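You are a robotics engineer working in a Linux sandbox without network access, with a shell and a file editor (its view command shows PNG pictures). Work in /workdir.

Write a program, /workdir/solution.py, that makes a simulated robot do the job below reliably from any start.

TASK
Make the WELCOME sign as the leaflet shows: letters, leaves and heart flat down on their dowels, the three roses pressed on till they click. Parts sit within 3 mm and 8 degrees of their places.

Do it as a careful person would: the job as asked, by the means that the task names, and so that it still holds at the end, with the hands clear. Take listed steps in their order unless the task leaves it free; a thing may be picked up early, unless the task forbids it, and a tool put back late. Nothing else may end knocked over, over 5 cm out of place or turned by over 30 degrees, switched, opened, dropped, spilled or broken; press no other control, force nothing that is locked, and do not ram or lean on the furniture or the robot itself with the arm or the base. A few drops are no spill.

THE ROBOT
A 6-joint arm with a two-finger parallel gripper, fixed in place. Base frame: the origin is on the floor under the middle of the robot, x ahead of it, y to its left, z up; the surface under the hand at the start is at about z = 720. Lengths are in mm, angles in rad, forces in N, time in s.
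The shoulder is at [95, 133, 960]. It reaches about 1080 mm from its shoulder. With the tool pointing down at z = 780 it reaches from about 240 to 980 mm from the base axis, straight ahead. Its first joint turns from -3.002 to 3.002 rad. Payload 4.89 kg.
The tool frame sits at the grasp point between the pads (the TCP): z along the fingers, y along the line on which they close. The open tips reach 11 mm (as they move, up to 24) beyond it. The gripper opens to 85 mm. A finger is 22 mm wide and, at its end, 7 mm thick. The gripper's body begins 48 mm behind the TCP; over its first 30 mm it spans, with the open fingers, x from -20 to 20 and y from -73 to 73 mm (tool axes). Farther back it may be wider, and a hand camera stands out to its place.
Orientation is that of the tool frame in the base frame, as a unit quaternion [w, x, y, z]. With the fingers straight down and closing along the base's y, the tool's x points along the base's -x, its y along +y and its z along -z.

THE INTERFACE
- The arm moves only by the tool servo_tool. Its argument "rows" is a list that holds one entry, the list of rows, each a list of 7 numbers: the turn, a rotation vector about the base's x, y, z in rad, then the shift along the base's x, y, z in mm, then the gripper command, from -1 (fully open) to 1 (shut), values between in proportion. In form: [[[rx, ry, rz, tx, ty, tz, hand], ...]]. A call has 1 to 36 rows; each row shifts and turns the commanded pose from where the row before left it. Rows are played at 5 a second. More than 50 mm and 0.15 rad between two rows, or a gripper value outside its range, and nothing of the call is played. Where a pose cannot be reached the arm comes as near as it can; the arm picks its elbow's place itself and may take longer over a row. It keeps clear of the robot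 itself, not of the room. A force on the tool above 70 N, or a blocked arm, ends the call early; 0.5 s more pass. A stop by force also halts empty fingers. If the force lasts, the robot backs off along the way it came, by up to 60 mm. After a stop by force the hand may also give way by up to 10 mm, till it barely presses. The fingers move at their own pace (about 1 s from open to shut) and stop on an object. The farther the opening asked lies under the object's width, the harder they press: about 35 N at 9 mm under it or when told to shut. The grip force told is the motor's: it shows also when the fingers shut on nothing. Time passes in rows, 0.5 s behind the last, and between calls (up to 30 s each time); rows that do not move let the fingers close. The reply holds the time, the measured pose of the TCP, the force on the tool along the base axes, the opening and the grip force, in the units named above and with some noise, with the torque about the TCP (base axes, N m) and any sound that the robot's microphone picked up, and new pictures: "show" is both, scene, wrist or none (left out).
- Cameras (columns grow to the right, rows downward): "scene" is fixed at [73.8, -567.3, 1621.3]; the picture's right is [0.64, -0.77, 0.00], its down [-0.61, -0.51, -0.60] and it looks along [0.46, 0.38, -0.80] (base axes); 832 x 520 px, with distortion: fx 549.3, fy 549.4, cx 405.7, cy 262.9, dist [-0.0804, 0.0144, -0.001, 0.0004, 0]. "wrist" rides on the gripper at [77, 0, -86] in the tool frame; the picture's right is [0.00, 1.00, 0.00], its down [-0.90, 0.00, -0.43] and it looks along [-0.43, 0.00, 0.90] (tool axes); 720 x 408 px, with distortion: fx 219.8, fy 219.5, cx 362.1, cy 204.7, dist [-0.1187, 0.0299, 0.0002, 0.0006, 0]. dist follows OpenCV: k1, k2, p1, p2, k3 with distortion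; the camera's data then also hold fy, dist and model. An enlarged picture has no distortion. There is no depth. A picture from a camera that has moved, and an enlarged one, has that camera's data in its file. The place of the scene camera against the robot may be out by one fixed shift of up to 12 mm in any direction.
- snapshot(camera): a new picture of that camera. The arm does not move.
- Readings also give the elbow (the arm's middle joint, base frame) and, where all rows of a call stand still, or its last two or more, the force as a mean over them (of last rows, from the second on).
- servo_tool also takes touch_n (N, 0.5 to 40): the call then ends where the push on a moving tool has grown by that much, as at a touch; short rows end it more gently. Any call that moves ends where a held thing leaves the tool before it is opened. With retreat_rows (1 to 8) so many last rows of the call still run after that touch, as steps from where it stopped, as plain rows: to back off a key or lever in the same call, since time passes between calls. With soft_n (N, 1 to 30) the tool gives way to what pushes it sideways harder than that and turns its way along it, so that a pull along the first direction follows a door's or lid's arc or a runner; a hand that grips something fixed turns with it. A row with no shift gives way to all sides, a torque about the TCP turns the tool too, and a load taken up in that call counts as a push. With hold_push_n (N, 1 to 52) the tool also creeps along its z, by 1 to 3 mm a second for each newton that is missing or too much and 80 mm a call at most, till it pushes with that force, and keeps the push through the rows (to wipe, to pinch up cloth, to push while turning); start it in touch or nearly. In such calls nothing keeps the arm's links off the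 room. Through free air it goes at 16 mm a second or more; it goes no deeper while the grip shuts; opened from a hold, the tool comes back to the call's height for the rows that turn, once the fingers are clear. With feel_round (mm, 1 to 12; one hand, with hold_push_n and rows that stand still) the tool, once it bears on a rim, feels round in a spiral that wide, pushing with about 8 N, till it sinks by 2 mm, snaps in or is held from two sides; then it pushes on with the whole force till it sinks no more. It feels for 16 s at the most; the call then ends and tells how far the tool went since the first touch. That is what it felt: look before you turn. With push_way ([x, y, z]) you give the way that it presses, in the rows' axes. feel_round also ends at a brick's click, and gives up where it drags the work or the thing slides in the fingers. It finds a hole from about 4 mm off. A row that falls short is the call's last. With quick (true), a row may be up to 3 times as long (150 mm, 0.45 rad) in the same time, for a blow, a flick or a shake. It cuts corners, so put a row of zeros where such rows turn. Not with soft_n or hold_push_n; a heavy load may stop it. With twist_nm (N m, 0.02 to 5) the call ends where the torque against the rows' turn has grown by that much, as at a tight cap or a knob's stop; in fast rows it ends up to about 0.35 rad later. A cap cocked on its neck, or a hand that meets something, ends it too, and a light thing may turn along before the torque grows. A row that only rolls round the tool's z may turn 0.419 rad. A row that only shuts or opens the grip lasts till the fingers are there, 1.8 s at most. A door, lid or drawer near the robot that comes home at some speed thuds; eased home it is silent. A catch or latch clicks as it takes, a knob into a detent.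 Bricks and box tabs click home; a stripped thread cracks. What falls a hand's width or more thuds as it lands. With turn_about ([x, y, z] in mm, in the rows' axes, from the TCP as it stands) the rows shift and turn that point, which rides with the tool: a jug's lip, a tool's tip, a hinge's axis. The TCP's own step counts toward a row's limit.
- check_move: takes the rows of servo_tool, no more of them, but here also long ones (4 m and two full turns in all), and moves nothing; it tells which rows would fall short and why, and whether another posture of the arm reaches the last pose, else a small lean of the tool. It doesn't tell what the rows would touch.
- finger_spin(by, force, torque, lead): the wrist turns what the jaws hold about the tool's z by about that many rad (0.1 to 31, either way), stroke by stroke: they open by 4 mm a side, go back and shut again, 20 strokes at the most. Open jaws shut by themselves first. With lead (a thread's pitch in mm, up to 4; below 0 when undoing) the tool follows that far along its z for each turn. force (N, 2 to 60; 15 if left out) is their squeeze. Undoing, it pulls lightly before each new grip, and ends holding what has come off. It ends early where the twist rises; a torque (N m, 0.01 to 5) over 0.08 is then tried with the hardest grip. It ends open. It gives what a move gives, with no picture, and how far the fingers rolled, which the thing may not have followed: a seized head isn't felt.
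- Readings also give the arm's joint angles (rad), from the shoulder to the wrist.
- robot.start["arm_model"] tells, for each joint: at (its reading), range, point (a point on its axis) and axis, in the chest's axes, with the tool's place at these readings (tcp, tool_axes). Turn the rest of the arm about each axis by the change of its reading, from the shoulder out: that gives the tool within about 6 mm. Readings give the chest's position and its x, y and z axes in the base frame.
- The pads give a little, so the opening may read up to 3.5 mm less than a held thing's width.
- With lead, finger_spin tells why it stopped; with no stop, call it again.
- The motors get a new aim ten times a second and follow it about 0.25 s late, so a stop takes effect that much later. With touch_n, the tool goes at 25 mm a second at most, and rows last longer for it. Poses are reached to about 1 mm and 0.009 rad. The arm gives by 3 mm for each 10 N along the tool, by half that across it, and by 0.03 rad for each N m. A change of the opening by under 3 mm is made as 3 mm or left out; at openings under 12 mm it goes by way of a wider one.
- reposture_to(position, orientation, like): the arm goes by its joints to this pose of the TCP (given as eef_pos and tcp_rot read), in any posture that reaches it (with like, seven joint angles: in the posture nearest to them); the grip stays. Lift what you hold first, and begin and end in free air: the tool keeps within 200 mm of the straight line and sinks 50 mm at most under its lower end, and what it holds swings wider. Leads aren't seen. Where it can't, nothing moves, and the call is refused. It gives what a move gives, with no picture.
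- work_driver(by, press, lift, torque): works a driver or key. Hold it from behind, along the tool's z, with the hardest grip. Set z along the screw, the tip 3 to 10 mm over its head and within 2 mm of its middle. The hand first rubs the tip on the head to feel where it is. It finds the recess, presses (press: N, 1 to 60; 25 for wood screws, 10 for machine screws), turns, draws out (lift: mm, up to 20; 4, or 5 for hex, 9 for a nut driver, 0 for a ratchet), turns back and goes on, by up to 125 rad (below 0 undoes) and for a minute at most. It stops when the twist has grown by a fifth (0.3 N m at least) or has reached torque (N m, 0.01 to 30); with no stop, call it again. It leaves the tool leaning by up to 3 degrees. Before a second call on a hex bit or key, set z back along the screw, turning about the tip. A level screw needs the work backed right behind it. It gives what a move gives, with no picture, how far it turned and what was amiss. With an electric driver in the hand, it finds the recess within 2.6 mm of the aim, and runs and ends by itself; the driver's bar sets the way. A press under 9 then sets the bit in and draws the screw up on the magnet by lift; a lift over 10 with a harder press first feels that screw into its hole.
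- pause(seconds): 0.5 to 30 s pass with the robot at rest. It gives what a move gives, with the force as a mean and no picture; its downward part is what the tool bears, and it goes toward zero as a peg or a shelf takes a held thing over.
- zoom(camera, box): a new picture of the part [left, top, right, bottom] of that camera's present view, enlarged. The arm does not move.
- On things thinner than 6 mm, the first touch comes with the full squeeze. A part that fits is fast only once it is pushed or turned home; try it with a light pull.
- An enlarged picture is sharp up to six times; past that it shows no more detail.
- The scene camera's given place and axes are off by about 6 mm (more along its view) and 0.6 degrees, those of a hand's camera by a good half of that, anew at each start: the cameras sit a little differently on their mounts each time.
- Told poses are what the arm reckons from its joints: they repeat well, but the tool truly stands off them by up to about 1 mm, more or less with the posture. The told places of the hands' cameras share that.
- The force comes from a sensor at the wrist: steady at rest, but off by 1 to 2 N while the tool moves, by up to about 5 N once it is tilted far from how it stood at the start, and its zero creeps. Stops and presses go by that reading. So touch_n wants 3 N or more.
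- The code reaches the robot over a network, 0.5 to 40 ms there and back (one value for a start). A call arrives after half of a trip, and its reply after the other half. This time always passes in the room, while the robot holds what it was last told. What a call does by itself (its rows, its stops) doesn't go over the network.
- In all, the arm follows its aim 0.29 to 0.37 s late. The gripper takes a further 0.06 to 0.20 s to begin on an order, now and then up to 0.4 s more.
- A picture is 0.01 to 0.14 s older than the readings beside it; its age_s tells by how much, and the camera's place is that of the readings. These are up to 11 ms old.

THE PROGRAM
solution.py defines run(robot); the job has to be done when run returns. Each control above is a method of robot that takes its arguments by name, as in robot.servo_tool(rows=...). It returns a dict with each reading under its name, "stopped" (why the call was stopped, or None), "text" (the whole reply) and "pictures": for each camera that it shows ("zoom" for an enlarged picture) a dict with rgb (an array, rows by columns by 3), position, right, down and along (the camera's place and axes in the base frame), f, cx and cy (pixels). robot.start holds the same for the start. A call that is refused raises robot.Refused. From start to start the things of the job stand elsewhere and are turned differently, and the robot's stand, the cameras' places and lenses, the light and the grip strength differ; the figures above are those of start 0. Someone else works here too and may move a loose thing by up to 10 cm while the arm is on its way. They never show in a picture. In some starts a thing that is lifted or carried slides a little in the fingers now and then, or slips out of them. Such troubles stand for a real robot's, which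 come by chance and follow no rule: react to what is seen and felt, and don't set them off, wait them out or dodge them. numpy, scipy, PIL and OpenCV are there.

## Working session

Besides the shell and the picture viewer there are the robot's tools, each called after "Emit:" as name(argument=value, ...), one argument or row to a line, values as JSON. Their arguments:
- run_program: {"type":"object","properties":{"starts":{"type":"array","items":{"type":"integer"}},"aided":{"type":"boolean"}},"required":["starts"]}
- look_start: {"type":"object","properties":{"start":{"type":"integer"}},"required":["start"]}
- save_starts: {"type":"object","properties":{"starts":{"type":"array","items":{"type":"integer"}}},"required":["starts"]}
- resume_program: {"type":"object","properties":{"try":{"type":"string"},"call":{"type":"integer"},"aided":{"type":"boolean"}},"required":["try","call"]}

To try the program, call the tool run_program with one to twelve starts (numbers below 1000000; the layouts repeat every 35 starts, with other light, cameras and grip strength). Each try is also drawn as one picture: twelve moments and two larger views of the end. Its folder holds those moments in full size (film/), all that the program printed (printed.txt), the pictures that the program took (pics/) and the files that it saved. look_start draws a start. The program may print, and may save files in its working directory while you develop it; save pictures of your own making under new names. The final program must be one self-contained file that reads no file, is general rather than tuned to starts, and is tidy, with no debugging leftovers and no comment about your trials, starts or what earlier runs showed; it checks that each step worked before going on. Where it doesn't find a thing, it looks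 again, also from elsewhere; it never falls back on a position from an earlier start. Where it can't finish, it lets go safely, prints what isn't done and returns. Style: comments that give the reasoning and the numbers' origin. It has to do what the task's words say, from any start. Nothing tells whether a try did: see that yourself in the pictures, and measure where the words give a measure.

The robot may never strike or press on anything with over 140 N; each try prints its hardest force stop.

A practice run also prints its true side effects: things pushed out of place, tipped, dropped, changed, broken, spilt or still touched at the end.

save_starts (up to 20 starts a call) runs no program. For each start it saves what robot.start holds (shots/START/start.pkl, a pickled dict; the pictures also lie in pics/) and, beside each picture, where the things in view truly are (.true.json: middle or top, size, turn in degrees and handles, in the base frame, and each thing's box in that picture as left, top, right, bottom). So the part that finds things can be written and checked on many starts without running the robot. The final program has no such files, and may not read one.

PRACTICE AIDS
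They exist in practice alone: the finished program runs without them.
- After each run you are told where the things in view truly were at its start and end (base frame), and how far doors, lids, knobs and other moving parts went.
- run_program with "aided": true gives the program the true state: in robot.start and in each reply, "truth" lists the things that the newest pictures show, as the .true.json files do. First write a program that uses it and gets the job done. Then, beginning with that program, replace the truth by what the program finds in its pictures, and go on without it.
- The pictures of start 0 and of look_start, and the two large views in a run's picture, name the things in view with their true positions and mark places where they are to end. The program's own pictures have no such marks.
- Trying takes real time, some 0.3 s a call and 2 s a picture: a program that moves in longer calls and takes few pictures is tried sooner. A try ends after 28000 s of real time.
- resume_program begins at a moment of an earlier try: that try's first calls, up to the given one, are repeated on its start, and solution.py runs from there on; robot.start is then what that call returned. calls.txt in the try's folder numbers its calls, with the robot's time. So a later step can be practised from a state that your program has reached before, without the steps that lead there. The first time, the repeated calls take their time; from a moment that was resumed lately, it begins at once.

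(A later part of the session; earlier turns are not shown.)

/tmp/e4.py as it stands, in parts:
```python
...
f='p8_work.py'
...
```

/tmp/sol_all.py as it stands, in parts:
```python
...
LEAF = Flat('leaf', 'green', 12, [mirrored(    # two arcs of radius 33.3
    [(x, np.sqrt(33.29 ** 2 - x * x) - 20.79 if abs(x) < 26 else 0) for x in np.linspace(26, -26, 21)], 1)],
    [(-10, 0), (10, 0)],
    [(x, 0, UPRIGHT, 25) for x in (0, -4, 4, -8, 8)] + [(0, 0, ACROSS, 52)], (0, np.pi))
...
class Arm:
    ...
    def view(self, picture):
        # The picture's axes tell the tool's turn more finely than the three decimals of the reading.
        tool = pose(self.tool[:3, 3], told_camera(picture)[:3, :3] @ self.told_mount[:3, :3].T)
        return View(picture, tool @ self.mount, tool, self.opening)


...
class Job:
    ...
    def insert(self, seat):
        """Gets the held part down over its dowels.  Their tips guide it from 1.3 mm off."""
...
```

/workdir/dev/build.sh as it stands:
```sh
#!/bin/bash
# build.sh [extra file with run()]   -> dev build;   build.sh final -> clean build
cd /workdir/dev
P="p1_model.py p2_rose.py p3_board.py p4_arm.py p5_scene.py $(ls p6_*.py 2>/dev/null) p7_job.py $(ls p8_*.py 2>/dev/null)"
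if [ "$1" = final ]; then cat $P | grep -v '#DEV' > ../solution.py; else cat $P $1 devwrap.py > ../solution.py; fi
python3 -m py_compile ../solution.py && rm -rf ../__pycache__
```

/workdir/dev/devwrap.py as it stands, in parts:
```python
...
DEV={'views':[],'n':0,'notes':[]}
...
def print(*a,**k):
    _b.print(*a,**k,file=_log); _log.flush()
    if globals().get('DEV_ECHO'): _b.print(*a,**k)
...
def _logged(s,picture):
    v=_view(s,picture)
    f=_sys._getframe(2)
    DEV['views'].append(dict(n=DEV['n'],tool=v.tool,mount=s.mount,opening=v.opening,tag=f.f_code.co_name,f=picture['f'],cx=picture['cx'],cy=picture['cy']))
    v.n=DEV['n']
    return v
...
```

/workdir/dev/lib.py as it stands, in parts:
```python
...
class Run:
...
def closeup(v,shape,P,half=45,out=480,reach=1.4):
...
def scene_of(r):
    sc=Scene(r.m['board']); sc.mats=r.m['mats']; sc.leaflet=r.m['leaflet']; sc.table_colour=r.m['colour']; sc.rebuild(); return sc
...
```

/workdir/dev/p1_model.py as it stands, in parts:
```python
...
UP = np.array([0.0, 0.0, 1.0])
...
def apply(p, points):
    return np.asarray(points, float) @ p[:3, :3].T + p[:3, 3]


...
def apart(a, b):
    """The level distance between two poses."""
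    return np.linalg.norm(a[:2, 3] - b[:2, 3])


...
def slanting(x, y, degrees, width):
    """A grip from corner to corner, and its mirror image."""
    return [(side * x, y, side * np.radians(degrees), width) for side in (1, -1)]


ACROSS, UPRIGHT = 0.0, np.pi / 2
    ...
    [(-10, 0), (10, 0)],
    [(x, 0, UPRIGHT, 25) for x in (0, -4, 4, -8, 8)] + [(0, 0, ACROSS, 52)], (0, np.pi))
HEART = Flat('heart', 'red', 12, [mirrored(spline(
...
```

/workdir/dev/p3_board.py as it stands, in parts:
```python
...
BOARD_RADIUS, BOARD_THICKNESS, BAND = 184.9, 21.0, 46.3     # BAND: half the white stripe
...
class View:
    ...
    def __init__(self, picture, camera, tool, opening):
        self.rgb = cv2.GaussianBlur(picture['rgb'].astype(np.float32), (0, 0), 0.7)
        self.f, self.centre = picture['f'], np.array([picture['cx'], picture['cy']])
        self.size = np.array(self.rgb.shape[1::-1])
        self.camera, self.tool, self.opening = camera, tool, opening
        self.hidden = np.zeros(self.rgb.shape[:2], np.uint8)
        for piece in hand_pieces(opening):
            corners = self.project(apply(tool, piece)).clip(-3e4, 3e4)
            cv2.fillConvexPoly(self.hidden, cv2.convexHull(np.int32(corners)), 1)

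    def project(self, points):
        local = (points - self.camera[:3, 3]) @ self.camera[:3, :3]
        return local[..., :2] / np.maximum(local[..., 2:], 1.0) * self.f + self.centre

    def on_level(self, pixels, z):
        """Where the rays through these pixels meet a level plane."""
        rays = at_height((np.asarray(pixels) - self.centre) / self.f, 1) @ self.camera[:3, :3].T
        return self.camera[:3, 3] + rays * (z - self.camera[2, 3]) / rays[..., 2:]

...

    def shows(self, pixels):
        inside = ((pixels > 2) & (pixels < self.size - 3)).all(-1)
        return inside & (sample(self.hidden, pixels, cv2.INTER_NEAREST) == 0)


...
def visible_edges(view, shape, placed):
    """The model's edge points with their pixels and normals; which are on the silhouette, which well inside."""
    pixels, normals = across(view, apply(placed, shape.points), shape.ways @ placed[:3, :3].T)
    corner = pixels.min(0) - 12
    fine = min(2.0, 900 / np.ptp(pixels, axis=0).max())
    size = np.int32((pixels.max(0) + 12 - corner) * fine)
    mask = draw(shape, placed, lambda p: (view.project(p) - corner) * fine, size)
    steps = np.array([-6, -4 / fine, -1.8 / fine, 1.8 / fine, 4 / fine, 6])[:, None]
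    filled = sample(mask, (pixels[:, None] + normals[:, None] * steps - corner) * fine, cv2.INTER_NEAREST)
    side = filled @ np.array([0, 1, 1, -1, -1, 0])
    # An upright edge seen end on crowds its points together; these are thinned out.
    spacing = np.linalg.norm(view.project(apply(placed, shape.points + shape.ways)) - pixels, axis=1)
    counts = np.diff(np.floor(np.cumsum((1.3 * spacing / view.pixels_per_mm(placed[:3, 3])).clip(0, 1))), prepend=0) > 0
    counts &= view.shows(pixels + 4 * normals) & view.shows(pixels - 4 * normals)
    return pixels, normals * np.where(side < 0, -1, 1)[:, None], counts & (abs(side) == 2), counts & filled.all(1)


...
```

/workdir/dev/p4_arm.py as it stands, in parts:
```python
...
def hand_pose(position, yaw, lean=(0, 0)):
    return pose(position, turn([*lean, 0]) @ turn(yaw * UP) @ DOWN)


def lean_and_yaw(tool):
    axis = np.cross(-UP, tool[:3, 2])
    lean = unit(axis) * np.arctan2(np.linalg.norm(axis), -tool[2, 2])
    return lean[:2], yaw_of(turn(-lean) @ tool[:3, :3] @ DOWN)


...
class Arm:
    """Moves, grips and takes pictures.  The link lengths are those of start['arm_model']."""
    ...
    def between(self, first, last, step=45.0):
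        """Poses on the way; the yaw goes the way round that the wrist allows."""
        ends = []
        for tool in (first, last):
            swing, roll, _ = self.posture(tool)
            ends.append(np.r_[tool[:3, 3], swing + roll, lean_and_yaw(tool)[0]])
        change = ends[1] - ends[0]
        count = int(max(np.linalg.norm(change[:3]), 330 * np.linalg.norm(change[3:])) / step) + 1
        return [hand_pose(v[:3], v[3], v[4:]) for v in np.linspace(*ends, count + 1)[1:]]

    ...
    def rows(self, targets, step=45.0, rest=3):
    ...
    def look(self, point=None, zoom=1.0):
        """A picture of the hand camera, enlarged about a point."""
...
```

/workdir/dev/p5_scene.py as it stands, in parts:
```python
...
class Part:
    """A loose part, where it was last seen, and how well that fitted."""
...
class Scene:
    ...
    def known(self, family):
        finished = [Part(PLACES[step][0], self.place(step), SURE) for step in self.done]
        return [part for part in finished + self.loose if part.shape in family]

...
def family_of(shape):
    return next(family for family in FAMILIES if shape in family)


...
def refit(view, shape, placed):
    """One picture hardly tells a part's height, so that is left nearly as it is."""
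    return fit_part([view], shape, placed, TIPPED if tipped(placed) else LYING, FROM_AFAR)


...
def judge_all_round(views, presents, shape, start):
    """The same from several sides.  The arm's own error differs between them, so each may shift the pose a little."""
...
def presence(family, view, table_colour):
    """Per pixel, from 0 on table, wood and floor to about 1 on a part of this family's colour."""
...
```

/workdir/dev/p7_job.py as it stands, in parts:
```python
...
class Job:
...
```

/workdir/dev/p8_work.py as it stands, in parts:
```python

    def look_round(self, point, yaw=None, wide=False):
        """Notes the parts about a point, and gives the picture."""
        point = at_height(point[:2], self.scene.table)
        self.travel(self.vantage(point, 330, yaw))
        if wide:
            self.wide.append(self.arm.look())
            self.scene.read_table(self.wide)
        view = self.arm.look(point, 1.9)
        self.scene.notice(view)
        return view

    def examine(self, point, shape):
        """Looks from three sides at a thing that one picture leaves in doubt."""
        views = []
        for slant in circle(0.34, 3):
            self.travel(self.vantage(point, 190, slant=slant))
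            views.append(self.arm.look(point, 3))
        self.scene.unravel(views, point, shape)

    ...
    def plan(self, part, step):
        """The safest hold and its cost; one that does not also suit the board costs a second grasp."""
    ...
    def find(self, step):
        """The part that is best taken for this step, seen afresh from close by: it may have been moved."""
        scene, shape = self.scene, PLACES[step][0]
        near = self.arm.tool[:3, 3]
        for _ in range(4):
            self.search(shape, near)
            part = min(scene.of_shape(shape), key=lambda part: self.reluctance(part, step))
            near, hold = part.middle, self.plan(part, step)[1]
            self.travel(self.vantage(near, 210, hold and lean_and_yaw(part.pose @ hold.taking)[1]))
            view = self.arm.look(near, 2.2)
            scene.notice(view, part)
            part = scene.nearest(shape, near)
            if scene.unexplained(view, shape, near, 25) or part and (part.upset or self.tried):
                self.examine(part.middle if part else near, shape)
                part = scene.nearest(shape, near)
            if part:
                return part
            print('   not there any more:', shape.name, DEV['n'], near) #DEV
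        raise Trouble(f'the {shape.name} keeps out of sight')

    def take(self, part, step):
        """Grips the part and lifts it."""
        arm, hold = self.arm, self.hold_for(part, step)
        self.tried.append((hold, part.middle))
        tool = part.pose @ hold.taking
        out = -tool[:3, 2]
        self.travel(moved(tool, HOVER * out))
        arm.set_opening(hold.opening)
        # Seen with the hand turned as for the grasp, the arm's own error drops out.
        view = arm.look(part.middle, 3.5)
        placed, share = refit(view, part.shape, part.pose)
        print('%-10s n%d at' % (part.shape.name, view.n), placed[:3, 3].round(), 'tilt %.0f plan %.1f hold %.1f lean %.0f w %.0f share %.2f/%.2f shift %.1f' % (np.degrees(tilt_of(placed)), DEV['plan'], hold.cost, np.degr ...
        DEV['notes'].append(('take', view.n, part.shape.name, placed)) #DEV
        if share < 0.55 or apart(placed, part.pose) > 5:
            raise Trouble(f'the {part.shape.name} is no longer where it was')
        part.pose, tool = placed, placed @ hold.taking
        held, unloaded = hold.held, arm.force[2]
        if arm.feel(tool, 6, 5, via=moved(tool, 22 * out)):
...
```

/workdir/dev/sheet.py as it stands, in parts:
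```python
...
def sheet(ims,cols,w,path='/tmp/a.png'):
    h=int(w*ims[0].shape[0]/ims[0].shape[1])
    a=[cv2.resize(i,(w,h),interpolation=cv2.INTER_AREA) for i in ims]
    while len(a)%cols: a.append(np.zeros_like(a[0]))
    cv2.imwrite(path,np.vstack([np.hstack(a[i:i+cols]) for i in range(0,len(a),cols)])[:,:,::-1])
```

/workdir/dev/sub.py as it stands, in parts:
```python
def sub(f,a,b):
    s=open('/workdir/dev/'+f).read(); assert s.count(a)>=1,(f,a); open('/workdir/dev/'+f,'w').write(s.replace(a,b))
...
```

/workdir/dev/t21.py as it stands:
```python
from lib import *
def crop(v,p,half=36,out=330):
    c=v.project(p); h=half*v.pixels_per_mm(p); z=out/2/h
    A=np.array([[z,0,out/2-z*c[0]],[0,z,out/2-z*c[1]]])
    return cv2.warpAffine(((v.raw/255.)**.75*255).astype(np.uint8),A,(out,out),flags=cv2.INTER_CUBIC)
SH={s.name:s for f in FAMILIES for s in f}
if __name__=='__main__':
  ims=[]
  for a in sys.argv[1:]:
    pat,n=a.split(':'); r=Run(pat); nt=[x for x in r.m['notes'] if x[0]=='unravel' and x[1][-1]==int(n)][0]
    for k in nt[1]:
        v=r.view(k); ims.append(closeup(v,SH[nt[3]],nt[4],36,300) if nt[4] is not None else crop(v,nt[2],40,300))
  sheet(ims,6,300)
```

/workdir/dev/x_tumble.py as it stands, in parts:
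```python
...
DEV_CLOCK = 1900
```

```bash
cd /workdir/dev; ./build.sh final; for s in 47 49 50 44; do echo == $s; grep -E "TUMBLE|unravel|RESULT|Trying|aside|TROUBLE|Traceback|Error" /workdir/runs/015_start$s/log.txt | cut -c1-170; done
```

```text
== 47
TUMBLE letter L n 56 [761. -23. 781.] [('wooden letter l', [720.0, -21.0, 736.0], 90)] clock 104.9
   unravel n65 [726. -23. 728.] [] -> letter L 1.15 (array([720. , -20.2, 736.5]), 90)
   unravel n73 [720. -20. 737.] [('letter L', 0.9)] -> letter L 0.9 (array([719.6, -20.4, 736.9]), 92)
letter L   n76 at [719. -19. 736.] tilt 86 plan 24.3 hold 15.4 lean 27 w 52 share 0.90/0.30 shift 5.9 Trying again: the letter L is no longer where it was
   unravel n87 [720. -20. 737.] [('letter L', 0.94)] -> letter L 0.96 (array([718.5, -20.5, 739.2]), 94)
letter L   n90 at [717. -23. 739.] tilt 88 plan 25.7 hold 16.7 lean 30 w 52 share 0.96/0.31 shift 9.6 Trying again: the letter L is no longer where it was
   unravel n101 [720. -21. 740.] [('letter L', 1.0)] -> letter L 1.0 (array([719.6, -20.7, 742. ]), 94)
letter L   n104 at [721. -13. 742.] tilt 93 plan 24.2 hold 15.2 lean 30 w 52 share 1.00/0.35 shift 0.6 Trying again: the letter L is no longer where it was
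   unravel n115 [720. -21. 742.] [('letter L', 1.23)] -> letter L 1.23 (array([719.9, -20.5, 736. ]), 90)
     set aside [760.  46. 752.] 7.4 left 29 lean 36
   unravel n135 [760.  47. 736.] [('letter L', 1.3)] -> letter L 1.3 (array([759.9,  46.8, 735.6]), 0)
RESULT letter L True clock 431.2
   unravel n163 [664. 227. 733.] [('letter M', 1.33)] -> letter M 1.33 (array([664.3, 227.2, 733.6]), 15)
TUMBLE letter M n 176 [747. -19. 779.] [('wooden letter m', [719.0, -22.0, 745.0], 90)] clock 471.8
   unravel n185 [730. -21. 728.] [] -> letter M 1.13 (array([719.4, -21.8, 745.1]), 90)
   unravel n193 [719. -23. 745.] [('letter M', 1.12)] -> letter M 1.12 (array([718.9, -22.3, 745. ]), 89)
RESULT letter M True clock 615.8
   unravel n228 [ 719. -503.  735.] [('leaf', 1.38)] -> leaf 1.38 (array([ 718.8, -502.9,  734.6]), 1)
TUMBLE leaf n 241 [ 682. -463.  788.] [('wooden leaf', [689.0, -417.0, 726.0], 0)] clock 662.3
   unravel n250 [ 689. -417.  726.] [('leaf', 1.28)] -> leaf 1.28 (array([ 689.2, -416.6,  725.3]), 1)
RESULT leaf True clock 724.0
   unravel n278 [ 502. -439.  730.] [('leaf', 1.42)] -> leaf 1.42 (array([ 501.8, -438.5,  731.6]), 14)
TUMBLE leaf n 292 [ 696. -357.  781.] [('wooden leaf', [687.0, -356.0, 754.0], 90)] clock 774.8
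   unravel n301 [ 690. -356.  749.] [] -> leaf 1.26 (array([ 686.9, -355.9,  753.3]), 90)
   unravel n309 [ 687. -356.  753.] [('leaf', 1.21)] -> leaf 1.25 (array([ 686.6, -356.5,  753.3]), 88)
     set aside [ 701. -482.  750.] 9.1 left 3 lean 52
   unravel n329 [ 714. -469.  735.] [('leaf', 1.37)] -> leaf 1.37 (array([ 714.5, -469.1,  734.1]), 0)
RESULT leaf True clock 900.6
== 49
   unravel n49 [504. 318. 733.] [('letter L', 1.25)] -> letter L 1.25 (array([504. , 317.7, 732.5]), 15)
TUMBLE letter L n 62 [ 754. -392.  789.] [('wooden letter l', [719.0, -455.0, 736.0], 180)] clock 113.7
   unravel n71 [ 711. -436.  736.] [('letter L', 0.86)] -> letter L 1.34 (array([ 719.1, -455.1,  736.1]), 179)
     set aside [ 701. -437.  768.] 6.0 left 86 lean 52
   unravel n91 [ 693. -460.  755.] [('letter L', 1.22)] -> letter L 1.22 (array([ 693. , -460.6,  754.8]), 90)
     set aside [ 695. -443.  758.] 1.6 left 1 lean 36
   unravel n111 [ 695. -459.  736.] [('letter L', 1.33)] -> letter L 1.33 (array([ 694.7, -459.1,  735.8]), 0)
RESULT letter L True clock 303.4
   unravel n139 [665. 196. 736.] [('letter W', 1.39)] -> letter W 1.39 (array([665.2, 196.4, 736.1]), 0)
TUMBLE letter W n 152 [ 676. -267.  785.] [('wooden letter w', [661.0, -275.0, 735.0], 23)] clock 341.1
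RESULT letter W True clock 387.0
   unravel n183 [ 592. -598.  726.] [('leaf', 1.37)] -> leaf 1.37 (array([ 592.2, -598.5,  725.9]), 1)
leaf       n186 at [ 592. -599.  720.] tilt 1 plan 0.0 hold 2.2 lean 36 w 25 share 1.37/0.00 shift 0.0 TROUBLE the leaf is no longer where it was
RESULT leaf True clock 449.2
   unravel n219 [ 509. -550.  726.] [('leaf', 1.43)] -> leaf 1.43 (array([ 508.9, -550. ,  725.7]), 1)
TUMBLE leaf n 232 [ 700. -353.  786.] [('wooden leaf', [742.0, -429.0, 741.0], 90), ('wooden leaf', [628.0, -315.0, 735.0], 0)] clock 488.1
   unravel n241 [ 741. -434.  737.] [] -> leaf 1.21 (array([ 742.3, -428.6,  741.5]), 92)
   unravel n249 [ 742. -429.  742.] [('leaf', 1.18)] -> leaf 1.25 (array([ 742.1, -429.1,  741.2]), 89)
     set aside [ 723. -431.  750.] 6.3 left 3 lean 52
   unravel n269 [ 728. -428.  735.] [('leaf', 1.36)] -> leaf 1.36 (array([ 728.8, -428. ,  734.9]), 0)
RESULT leaf True clock 611.6
== 50
TUMBLE letter L n 56 [661. 144. 791.] [('wooden letter l', [688.0, 106.0, 748.0], 180)] clock 107.2
   unravel n66 [688. 107. 748.] [('letter L', 0.9)] -> letter L 1.26 (array([688.4, 106.4, 748.6]), 180)
     set aside [768. 177. 751.] 10.3 left 86 lean 52
   unravel n87 [756. 189. 751.] [('letter L', 1.3)] -> letter L 1.3 (array([756. , 189.3, 745.9]), 90)
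     set aside [761. 184. 751.] 7.9 left 3 lean 52
   unravel n107 [756. 190. 736.] [('letter L', 1.37)] -> letter L 1.37 (array([755.6, 189.9, 736.6]), 0)
RESULT letter L True clock 289.7
   unravel n135 [927. 352. 727.] [('letter M', 1.35)] -> letter M 1.35 (array([927. , 352. , 728.1]), 0)
TUMBLE letter M n 149 [ 645. -198.  790.] [('wooden letter m', [620.0, -229.0, 748.0], 0)] clock 338.1
RESULT letter M True clock 381.1
   unravel n180 [ 597. -587.  726.] [('leaf', 1.35)] -> leaf 1.35 (array([ 596.8, -587. ,  726.8]), 1)
TUMBLE leaf n 193 [ 694. -389.  787.] [('wooden leaf', [704.0, -407.0, 735.0], 0), ('wooden leaf', [655.0, -317.0, 735.0], 0)] clock 419.1
RESULT leaf True clock 464.5
   unravel n225 [ 466. -425.  726.] [('leaf', 1.37)] -> leaf 1.37 (array([ 465.4, -425. ,  726.6]), 1)
TUMBLE leaf n 238 [ 688. -443.  790.] [('wooden leaf', [659.0, -462.0, 741.0], 90)] clock 507.0
   unravel n247 [ 658. -465.  737.] [] -> leaf 1.3 (array([ 659.9, -461.5,  742.3]), 89)
   unravel n255 [ 660. -462.  742.] [('leaf', 1.28)] -> leaf 1.28 (array([ 659.7, -461.3,  742.7]), 89)
     set aside [ 704. -471.  751.] 7.4 left 3 lean 52
   unravel n276 [ 716. -461.  747.] [('leaf', 1.39), ('leaf', 1.39)] -> leaf 1.39 (array([ 716.7, -461.7,  735.7]), 1)
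RESULT leaf True clock 619.4
== 44
   unravel n49 [643. 204. 735.] [('letter L', 1.34)] -> letter L 1.34 (array([642.8, 204.4, 735.2]), 0)
TROUBLE stopped in row 17: the held thing left the tool; the commanded pose is now the measured one
   unravel n70 [ 666. -277.  747.] [] -> letter L 1.26 (array([ 666.2, -276.4,  747.3]), 179)
     set aside [ 524. -447.  756.] 11.7 left 86 lean 52
Trying again: servo_tool was refused: row 3 steps farther than a row can; nothing moved
     set aside [ 524. -447.  756.] 11.7 left 86 lean 52
     set aside [ 524. -447.  756.] 11.7 left 86 lean 52
   unravel n100 [ 657. -272.  747.] [('letter L', 0.87)] -> letter L 1.29 (array([ 656.8, -271.7,  747.2]), 180)
     set aside [ 523. -449.  755.] 11.7 left 86 lean 52
   unravel n123 [ 523. -466.  746.] [] -> letter L 1.32 (array([ 532.9, -465.6,  736. ]), 90)
     set aside [ 507. -462.  748.] 6.1 left 31 lean 52
Trying again: stopped in row 29: the held thing left the tool; the commanded pose is now the measured one
   unravel n144 [ 546. -454.  736.] [] -> letter L 1.25 (array([ 533.1, -455. ,  736. ]), 90)
   unravel n152 [ 533. -455.  736.] [('letter L', 1.22)] -> letter L 1.22 (array([ 532.8, -454.9,  736.4]), 90)
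     set aside [ 512. -463.  749.] 6.3 left 40 lean 52
   unravel n172 [ 526. -466.  735.] [('letter L', 1.29)] -> letter L 1.29 (array([ 526. , -466.7,  734.7]), 0)
RESULT letter L True clock 479.0
   unravel n200 [605.  37. 735.] [('letter W', 1.39)] -> letter W 1.39 (array([604.5,  36.7, 735.5]), 0)
TUMBLE letter W n 214 [702. 190. 781.] [('wooden letter w', [709.0, 174.0, 744.0], 23)] clock 523.8
   unravel n223 [708. 173. 744.] [('letter W', 1.16)] -> letter W 1.16 (array([708. , 173. , 743.6]), 23)
RESULT letter W True clock 608.2
   unravel n252 [ 571. -704.  725.] [('leaf', 1.44)] -> leaf 1.44 (array([ 570.5, -703.9,  725.1]), 0)
TUMBLE leaf n 265 [ 669. -369.  789.] [('wooden leaf', [746.0, -360.0, 726.0], 180)] clock 650.4
   unravel n274 [ 745. -360.  725.] [('leaf', 1.26)] -> leaf 1.26 (array([ 745.1, -360.2,  725.3]), 0)
leaf       n277 at [ 745. -360.  719.] tilt 0 plan 30.0 hold 6.1 lean 37 w 52 share 1.26/0.47 shift 0.4 Trying again: the leaf is no longer where it was
   unravel n288 [ 745. -360.  725.] [('leaf', 1.28)] -> leaf 1.28 (array([ 745.2, -360.3,  724.8]), 0)
leaf       n291 at [ 746. -360.  719.] tilt 0 plan 30.5 hold 4.2 lean 28 w 52 share 1.28/0.61 shift 0.8 short [-0.9   6.54 13.42] Trying again: the fingers met something
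   unravel n305 [ 745. -360.  725.] [('leaf', 1.26)] -> leaf 1.26 (array([ 745.2, -360.2,  725.1]), 1)
leaf       n308 at [ 745. -360.  719.] tilt 1 plan 32.2 hold 5.3 lean 27 w 52 share 1.26/0.59 shift 0.3 short [ 0.18  6.5  15.  ] Trying again: the fingers met something
   unravel n322 [ 745. -360.  725.] [('leaf', 1.26)] -> leaf 1.26 (array([ 745. , -360.1,  725.2]), 1)
leaf       n325 at [ 746. -360.  719.] tilt 1 plan 32.3 hold 4.9 lean 37 w 52 share 1.26/0.51 shift 0.8 Trying again: the leaf is no longer where it was
   unravel n336 [ 745. -360.  725.] [('leaf', 1.26)] -> leaf 1.26 (array([ 745.1, -360.2,  725.1]), 1)
leaf       n339 at [ 746. -360.  719.] tilt 1 plan 33.1 hold 6.1 lean 36 w 52 share 1.26/0.45 shift 0.6 Trying again: the leaf is no longer where it was
   unravel n350 [ 745. -360.  725.] [('leaf', 1.26)] -> leaf 1.26 (array([ 745.1, -360.3,  725.2]), 1)
leaf       n353 at [ 745. -360.  719.] tilt 1 plan 32.8 hold 4.2 lean 27 w 52 share 1.26/0.58 shift 0.8 short [-1.95  5.71 13.67] Trying again: the fingers met something
   unravel n367 [ 745. -360.  725.] [('leaf', 1.26)] -> leaf 1.26 (array([ 745.1, -360.2,  725.1]), 1)
leaf       n370 at [ 745. -360.  719.] tilt 1 plan 33.6 hold 3.7 lean 20 w 52 share 1.26/0.90 shift 0.2 short [ 0.03 -2.15  7.62] Trying again: the fingers met something
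   unravel n384 [ 745. -360.  725.] [('leaf', 1.27)] -> leaf 1.27 (array([ 745.3, -360. ,  725.1]), 0)
leaf       n387 at [ 745. -360.  719.] tilt 0 plan 35.2 hold 4.1 lean 27 w 52 share 1.27/0.62 shift 0.0 short [-0.51  7.91 15.79] Trying again: the fingers met something
   unravel n401 [ 745. -360.  725.] [('leaf', 1.25)] -> leaf 1.25 (array([ 745.1, -360. ,  725.1]), 1)
leaf       n404 at [ 746. -360.  719.] tilt 1 plan 34.7 hold 6.1 lean 36 w 52 share 1.25/0.47 shift 0.6 Trying again: the leaf is no longer where it was
   unravel n415 [ 745. -360.  725.] [('leaf', 1.25)] -> leaf 1.26 (array([ 745.1, -360.2,  725.2]), 1)
leaf       n418 at [ 745. -360.  719.] tilt 0 plan 35.1 hold 5.3 lean 27 w 52 share 1.26/0.59 shift 0.2 short [-0.13  7.34 13.91] Trying again: the fingers met something
RESULT leaf False clock 1078.5
   unravel n432 [ 741. -547.  734.] [('leaf', 1.35)] -> leaf 1.35 (array([ 741.3, -547.3,  733.7]), 0)
TUMBLE leaf n 445 [ 567. -355.  780.] [('wooden leaf', [558.0, -331.0, 753.0], 90)] clock 1126.8
   unravel n454 [ 556. -330.  748.] [] -> leaf 1.36 (array([ 557.6, -330.7,  753.4]), 89)
   unravel n462 [ 557. -331.  753.] [('leaf', 1.32)] -> leaf 1.32 (array([ 557.3, -330.6,  753.6]), 89)
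     set aside [ 512. -455.  750.] 9.1 left 3 lean 52
   unravel n484 [ 515. -461.  734.] [('leaf', 1.37)] -> leaf 1.37 (array([ 515.2, -460.5,  734. ]), 1)
RESULT leaf True clock 1249.8
```

```bash
cd /workdir/dev; sed -n '/n70 /,/n100 /p' /workdir/runs/015_start44/log.txt | cut -c1-220; grep -n -A12 -E "^#(8[0-9]) servo" /workdir/runs/015_start44/replies.txt | grep -E "#|eef_pos|tcp_rot|joint|stopped" | cut -c1-200 | head -50; python3 - <<'E'
import sys; sys.path.insert(0,'/workdir/dev')
from t21 import *
ims=[]
r=Run('015_start44'); nt=[x for x in r.m['notes'] if x[0]=='unravel' and x[1][-1]==274][0]
for k in nt[1]+[277,291,370]: ims.append(closeup(r.view(k),LEAF,nt[4],60,300))
r=Run('015_start47'); nt=[x for x in r.m['notes'] if x[0]=='unravel' and x[1][-1]==73][0]
for k in nt[1]+[76,90,104]: ims.append(closeup(r.view(k),L,nt[4],60,300))
sheet(ims,6,300)
E
```

```text
   unravel n70 [ 666. -277.  747.] [] -> letter L 1.26 (array([ 666.2, -276.4,  747.3]), 179)
letter L   n73 at [ 666. -276.  755.] tilt 180 plan 46.5 hold 36.9 lean 42 w 52 share 1.26/0.95 shift 0.4 grip 0.2 f 22 [-1.01 -1.19 -0.08]
     risk inf
     set aside [ 524. -447.  756.] 11.7 left 86 lean 52
Trying again: servo_tool was refused: row 3 steps farther than a row can; nothing moved
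   recover at [ 644.6 -267.1  803.6] opening 52.0 52.0 fallen False
     set aside [ 524. -447.  756.] 11.7 left 86 lean 52
   recover at [ 644.8 -267.1  833.8] opening 52.0 52.0 fallen False
     set aside [ 524. -447.  756.] 11.7 left 86 lean 52
   recover at [ 644.6 -267.2  863.7] opening 52.0 52.0 fallen False
   unravel n100 [ 657. -272.  747.] [('letter L', 0.87)] -> letter L 1.29 (array([ 656.8, -271.7,  747.2]), 180)
661:#80 servo_tool {}
663-eef_pos: [644.8, -267.1, 833.8]
664-tcp_rot: [0.358, 0.186, 0.912, -0.071]
670-joint angles: [-0.724, 0.602, 0.0, 2.164, 3.487, 1.349, -0.239]
672-joints allow a turn about the tool's z of: [3.316, -2.793]
675:#82 servo_tool {}
677-eef_pos: [644.8, -267.1, 833.8]
678-tcp_rot: [0.358, 0.186, 0.912, -0.071]
684-joint angles: [-0.724, 0.602, 0.0, 2.164, 3.487, 1.349, -0.239]
686-joints allow a turn about the tool's z of: [3.316, -2.793]
689:#83 servo_tool {}
691-eef_pos: [644.6, -267.2, 863.7]
692-tcp_rot: [0.358, 0.186, 0.912, -0.071]
698-joint angles: [-0.724, 0.525, 0.0, 2.164, 3.41, 1.349, -0.239]
700-joints allow a turn about the tool's z of: [3.316, -2.793]
703:#85 servo_tool {}
705-eef_pos: [644.6, -267.2, 863.7]
706-tcp_rot: [0.358, 0.186, 0.912, -0.071]
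712-joint angles: [-0.724, 0.525, 0.0, 2.164, 3.41, 1.349, -0.239]
714-joints allow a turn about the tool's z of: [3.316, -2.793]
717:#86 servo_tool {}
719-eef_pos: [644.7, -266.9, 893.6]
720-tcp_rot: [0.358, 0.186, 0.912, -0.071]
726-joint angles: [-0.724, 0.45, 0.0, 2.159, 3.328, 1.349, -0.239]
728-joints allow a turn about the tool's z of: [3.316, -2.793]
731:#87 servo_tool {'touch_n': 4}
733-eef_pos: [644.9, -266.9, 765.3]
734-tcp_rot: [0.359, 0.186, 0.912, -0.071]
739-joint angles: [-0.723, 0.787, 0.0, 2.142, 3.649, 1.349, -0.237]
741-joints allow a turn about the tool's z of: [3.316, -2.793]
745:#88 servo_tool {}
747-eef_pos: [644.9, -266.9, 765.4]
748-tcp_rot: [0.359, 0.186, 0.912, -0.071]
754-joint angles: [-0.723, 0.787, 0.0, 2.142, 3.649, 1.349, -0.237]
756-joints allow a turn about the tool's z of: [3.316, -2.793]
759:#89 servo_tool {}
761-eef_pos: [644.4, -267.0, 809.9]
762-tcp_rot: [0.359, 0.186, 0.912, -0.071]
768-joint angles: [-0.724, 0.667, 0.0, 2.161, 3.548, 1.349, -0.239]
770-joints allow a turn about the tool's z of: [3.316, -2.793]
```

View /tmp/a.png

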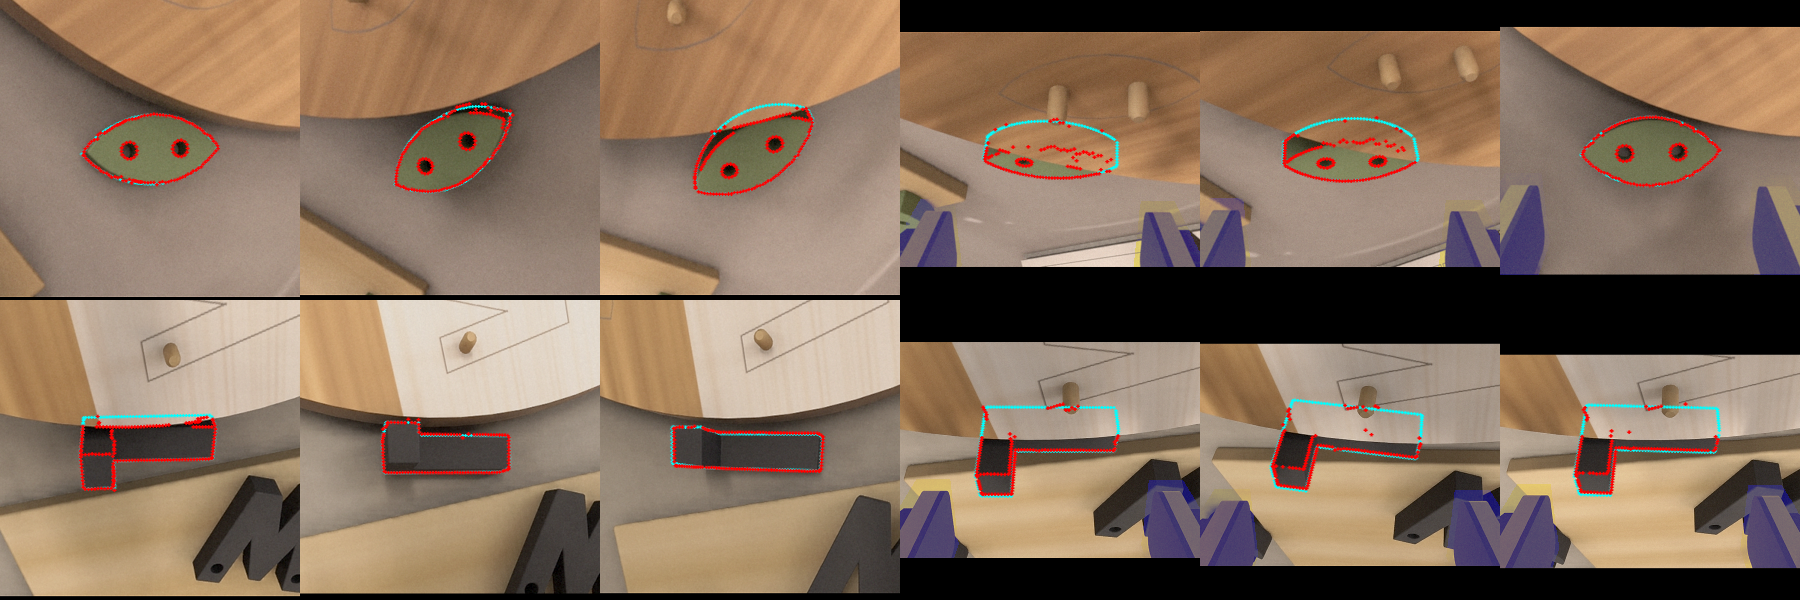

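```bash
cd /workdir/dev; cat > /tmp/e2.py <<'E'
import sys; sys.path.insert(0,'/workdir/dev')
from sub import *
sub('p4_arm.py','''        count = int(max(np.linalg.norm(change[:3]), 330 * np.linalg.norm(change[3:])) / step) + 1
''','''        turning = abs(change[3]) + np.linalg.norm(change[4:])
        count = int(max(np.linalg.norm(change[:3]), turning * 50 / 0.15) / step) + 1      # a row's two limits
''')
sub('p1_model.py','''+ [(0, 0, ACROSS, 52)], (0, np.pi))''','''+ [(0, 0, ACROSS, 52)] + slanting(0, 0, 18, 49.5), (0, np.pi))''')
sub('p3_board.py','''        self.camera, self.tool, self.opening = camera, tool, opening
''','''        self.camera, self.tool, self.opening, self.board = camera, tool, opening, None
''')
sub('p3_board.py','''    def shows(self, pixels):''','''    def behind_board(self, points):
        """Which points beside the board its rim hides, once the board's place is known."""
        if self.board is None:
            return np.zeros(len(points), bool)
        level, sight = self.board[2, 3], self.on_level(self.project(points), self.board[2, 3])
        there, passing = (np.linalg.norm(p[:, :2] - self.board[:2, 3], axis=1) for p in (points, sight))
        return (points[:, 2] < level) & (there > BOARD_RADIUS) & (passing < BOARD_RADIUS + 1)

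    def shows(self, pixels):''')
sub('p3_board.py','''    counts &= view.shows(pixels + 4 * normals) & view.shows(pixels - 4 * normals)
''','''    counts &= view.shows(pixels + 4 * normals) & view.shows(pixels - 4 * normals)
    counts &= ~view.behind_board(apply(placed, shape.points))
''')
sub('p8_work.py','''    def look_round(self''','''    def look(self, point, zoom):
        """A picture to find loose parts in."""
        view = self.arm.look(point, zoom)
        view.board = self.scene.board
        return view

    def look_round(self''')
sub('p8_work.py','view = self.arm.look(point, 1.9)','view = self.look(point, 1.9)')
sub('p8_work.py','views.append(self.arm.look(point, 3))','views.append(self.look(point, 3))')
sub('p8_work.py','view = self.arm.look(near, 2.2)','view = self.look(near, 2.2)')
sub('p8_work.py','view = arm.look(part.middle, 3.5)','view = self.look(part.middle, 3.5)')
sub('devwrap.py','f=_sys._getframe(2)','f=_sys._getframe(2); f=f.f_back if f.f_code.co_name=="look" else f')
sub('lib.py','V.n=n;','V.n=n; V.board=s.m["board"] if v["tag"] in ("take","examine","find","look_round") else None;')
E
python3 /tmp/e2.py; cat > t28.py <<'E'
from t21 import *
import types
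for pat,n,S,takes in (('015_start44',274,LEAF,[277,291,308,325,370]),('015_start47',73,L,[76,90,104])):
    r=Run(pat); nt=[x for x in r.m['notes'] if x[0]=='unravel' and x[1][-1]==n][0]
    vs=[r.view(k) for k in nt[1]]; ps=[presence(family_of(S),v,r.m['colour']) for v in vs]
    P,m=judge_all_round(vs,ps,S,nt[4]); print(S.name,round(nt[5],2),'->',round(m,2),apply(P,UP*7))
    for k in takes:
        Q,s=refit(r.view(k),S,P); print('  take',k,round(s,2),round(apart(P,Q),1))
    job=Job.__new__(Job); job.scene=scene_of(r); job.tried=[]; job.arm=Arm.__new__(Arm); job.arm.shoulder=np.array([95,133,960.]); 
    st=pickle.load(open('/workdir/shots/9/start.pkl','rb')) if os.path.exists('/workdir/shots/9/start.pkl') else None
    if st: job.arm.shoulder=np.add(st['chest position'],st['arm_model']['point'][0])
    part=Part(S,P); job.scene.loose=[part]; c,h=job.plan(part,7 if S is LEAF else 2); print('  plan',c,h.width,h.cost,np.degrees(np.linalg.norm(lean_and_yaw(P@h.taking)[0])))
# rows stay within the limit
a=job.arm; rng=np.random.default_rng(0); worst=0
for _ in range(2000):
    A,B=[hand_pose([600,0,800]+rng.uniform(-50,50,3),rng.uniform(-3,3),rng.uniform(-.85,.85,2)) for _ in 'ab']; a.tool=A
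    worst=max(worst,np.linalg.norm(np.array(a.rows([B]))[:,:3],axis=1).max())
print('largest turn in a row',worst)
E
python3 t28.py
```

```text
leaf 1.26 -> 1.32 [ 745.13 -360.2   726.28]
  take 277 0.87 0.4
  take 291 0.97 0.4
  take 308 0.97 0.4
  take 325 0.89 0.6
  take 370 0.9 0.1
  plan 5.106300895063736 49.5 5.1 0.3610138405322635
letter L 0.9 -> 1.07 [719.42 -21.2  737.36]
  take 76 0.79 0.9
  take 90 0.76 0.7
  take 104 0.36 5.5
  plan 26.666459510338665 51.8 17.789363867785813 21.605988791052305
largest turn in a row 0.13338730314685407
```

```bash
cd /workdir/dev; cat > x_slant.py <<'E'

# dev experiment: the first hold of each step has to be a slanting one
_holds=holds_for
def holds_for(shape, upset):
    job=DEV['job']
    if job.tried or not isinstance(shape, Flat): return _holds(shape, upset)
    w=shape.grips[-1][3]
    return [h for h in _holds(shape, upset) if h.width==w]
DEV_STEPS=list(range(14)); DEV_CLOCK=1900
E
./build.sh x_slant.py
```

```text
(no output)
```

Emit:
run_program(
  starts=[51,52],
  aided=true,
)

```text
start 51: the program ran to its end; ended at 1114 s after 572 calls; force stops 0; side effects: none; picture: runs/016_start51/film.png
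truly, at the start (base frame, mm): round sign board middle [790.0, -65.0, 735.0], turned -90.0 degrees; wooden letter w middle [765.0, 198.0, 736.0], turned -105.0 degrees; wooden letter e middle [1009.0, 250.0, 727.0], turned 59.0 degrees; wooden letter l middle [815.0, 362.0, 736.0], turned 33.0 degrees; wooden letter c middle [582.0, 218.0, 727.0], turned -30.0 degrees; wooden letter o middle [676.0, 214.0, 736.0], turned -99.0 degrees; wooden letter m middle [650.0, 375.0, 735.0], turned 7.0 degrees; wooden letter e middle [912.0, 164.0, 733.0], turned -179.0 degrees; wooden leaf middle [898.0, -292.0, 734.0], turned 37.0 degrees; wooden leaf middle [857.0, -482.0, 735.0], turned 73.0 degrees; wooden leaf middle [592.0, -462.0, 726.0], turned -67.0 degrees; wooden leaf middle [723.0, -352.0, 735.0], turned 38.0 degrees; wooden leaf middle [672.0, -475.0, 735.0], turned -48.0 degrees; wooden leaf middle [611.0, -340.0, 734.0], turned -142.0 degrees; wooden heart middle [740.0, 285.0, 735.0], turned 163.0 degrees; large rose middle [814.0, -310.0, 742.0], turned 27.0 degrees
truly, at the end (base frame, mm): round sign board middle [790.0, -65.0, 735.0], turned -90.0 degrees; wooden letter w middle [790.0, 73.0, 748.0], turned -90.0 degrees; wooden letter e middle [790.0, 21.0, 748.0], turned -89.0 degrees; wooden letter l middle [790.0, -19.0, 748.0], turned -90.0 degrees; wooden letter c middle [790.0, -62.0, 748.0], turned -90.0 degrees; wooden letter o middle [791.0, -112.0, 748.0], turned 90.0 degrees; wooden letter m middle [790.0, -166.0, 748.0], turned -90.0 degrees; wooden letter e middle [790.0, -215.0, 748.0], turned -90.0 degrees; wooden leaf middle [677.0, -125.0, 747.0], turned -78.0 degrees; wooden leaf middle [707.0, -180.0, 747.0], turned -48.0 degrees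; wooden leaf middle [678.0, -6.0, 747.0], turned 78.0 degrees; wooden leaf middle [707.0, 50.0, 747.0], turned 48.0 degrees; wooden leaf middle [878.0, 46.0, 747.0], turned 115.0 degrees; wooden leaf middle [878.0, -176.0, 747.0], turned 66.0 degrees; wooden heart middle [678.0, -65.0, 747.0], turned -90.0 degrees; large rose middle [814.0, -310.0, 742.0], turned 27.0 degrees
real 1647 cpu 189 calls 572 pics 176 clock 1113.7 done 14

start 52: the program ran to its end; ended at 1020 s after 540 calls; force stops 0; side effects: none; picture: runs/016_start52/film.png
truly, at the start (base frame, mm): round sign board middle [640.0, -115.0, 735.0], turned -90.0 degrees; wooden letter w middle [604.0, 153.0, 736.0], turned -91.0 degrees; wooden letter e middle [730.0, 309.0, 736.0], turned 61.0 degrees; wooden letter l middle [460.0, 165.0, 734.0], turned -47.0 degrees; wooden letter c middle [737.0, 229.0, 736.0], turned -61.0 degrees; wooden letter o middle [449.0, 293.0, 735.0], turned 111.0 degrees; wooden letter m middle [548.0, 289.0, 736.0], turned 87.0 degrees; wooden letter e middle [726.0, 136.0, 736.0], turned -117.0 degrees; wooden leaf middle [668.0, -353.0, 735.0], turned 97.0 degrees; wooden leaf middle [750.0, -461.0, 734.0], turned 171.0 degrees; wooden leaf middle [516.0, -369.0, 735.0], turned -37.0 degrees; wooden leaf middle [605.0, -367.0, 735.0], turned -91.0 degrees; wooden leaf middle [517.0, -630.0, 726.0], turned -62.0 degrees; wooden leaf middle [662.0, -599.0, 726.0], turned -141.0 degrees; wooden heart middle [600.0, 226.0, 735.0], turned -88.0 degrees; large rose middle [588.0, -466.0, 742.0], turned -116.0 degrees
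truly, at the end (base frame, mm): round sign board middle [640.0, -115.0, 735.0], turned -90.0 degrees; wooden letter w middle [640.0, 24.0, 748.0], turned -90.0 degrees; wooden letter e middle [640.0, -264.0, 748.0], turned -90.0 degrees; wooden letter l middle [640.0, -69.0, 748.0], turned -90.0 degrees; wooden letter c middle [640.0, -112.0, 748.0], turned -91.0 degrees; wooden letter o middle [640.0, -162.0, 748.0], turned 90.0 degrees; wooden letter m middle [640.0, -216.0, 748.0], turned -90.0 degrees; wooden letter e middle [640.0, -29.0, 748.0], turned -90.0 degrees; wooden leaf middle [728.0, -227.0, 747.0], turned -114.0 degrees; wooden leaf middle [528.0, -54.0, 747.0], turned -102.0 degrees; wooden leaf middle [727.0, -3.0, 747.0], turned 115.0 degrees; wooden leaf middle [528.0, -175.0, 747.0], turned -78.0 degrees; wooden leaf middle [556.0, -230.0, 747.0], turned -48.0 degrees; wooden leaf middle [557.0, 1.0, 747.0], turned 48.0 degrees; wooden heart middle [527.0, -115.0, 747.0], turned -90.0 degrees; large rose middle [588.0, -466.0, 742.0], turned -116.0 degrees
real 1483 cpu 163 calls 540 pics 167 clock 1019.3 done 14
```

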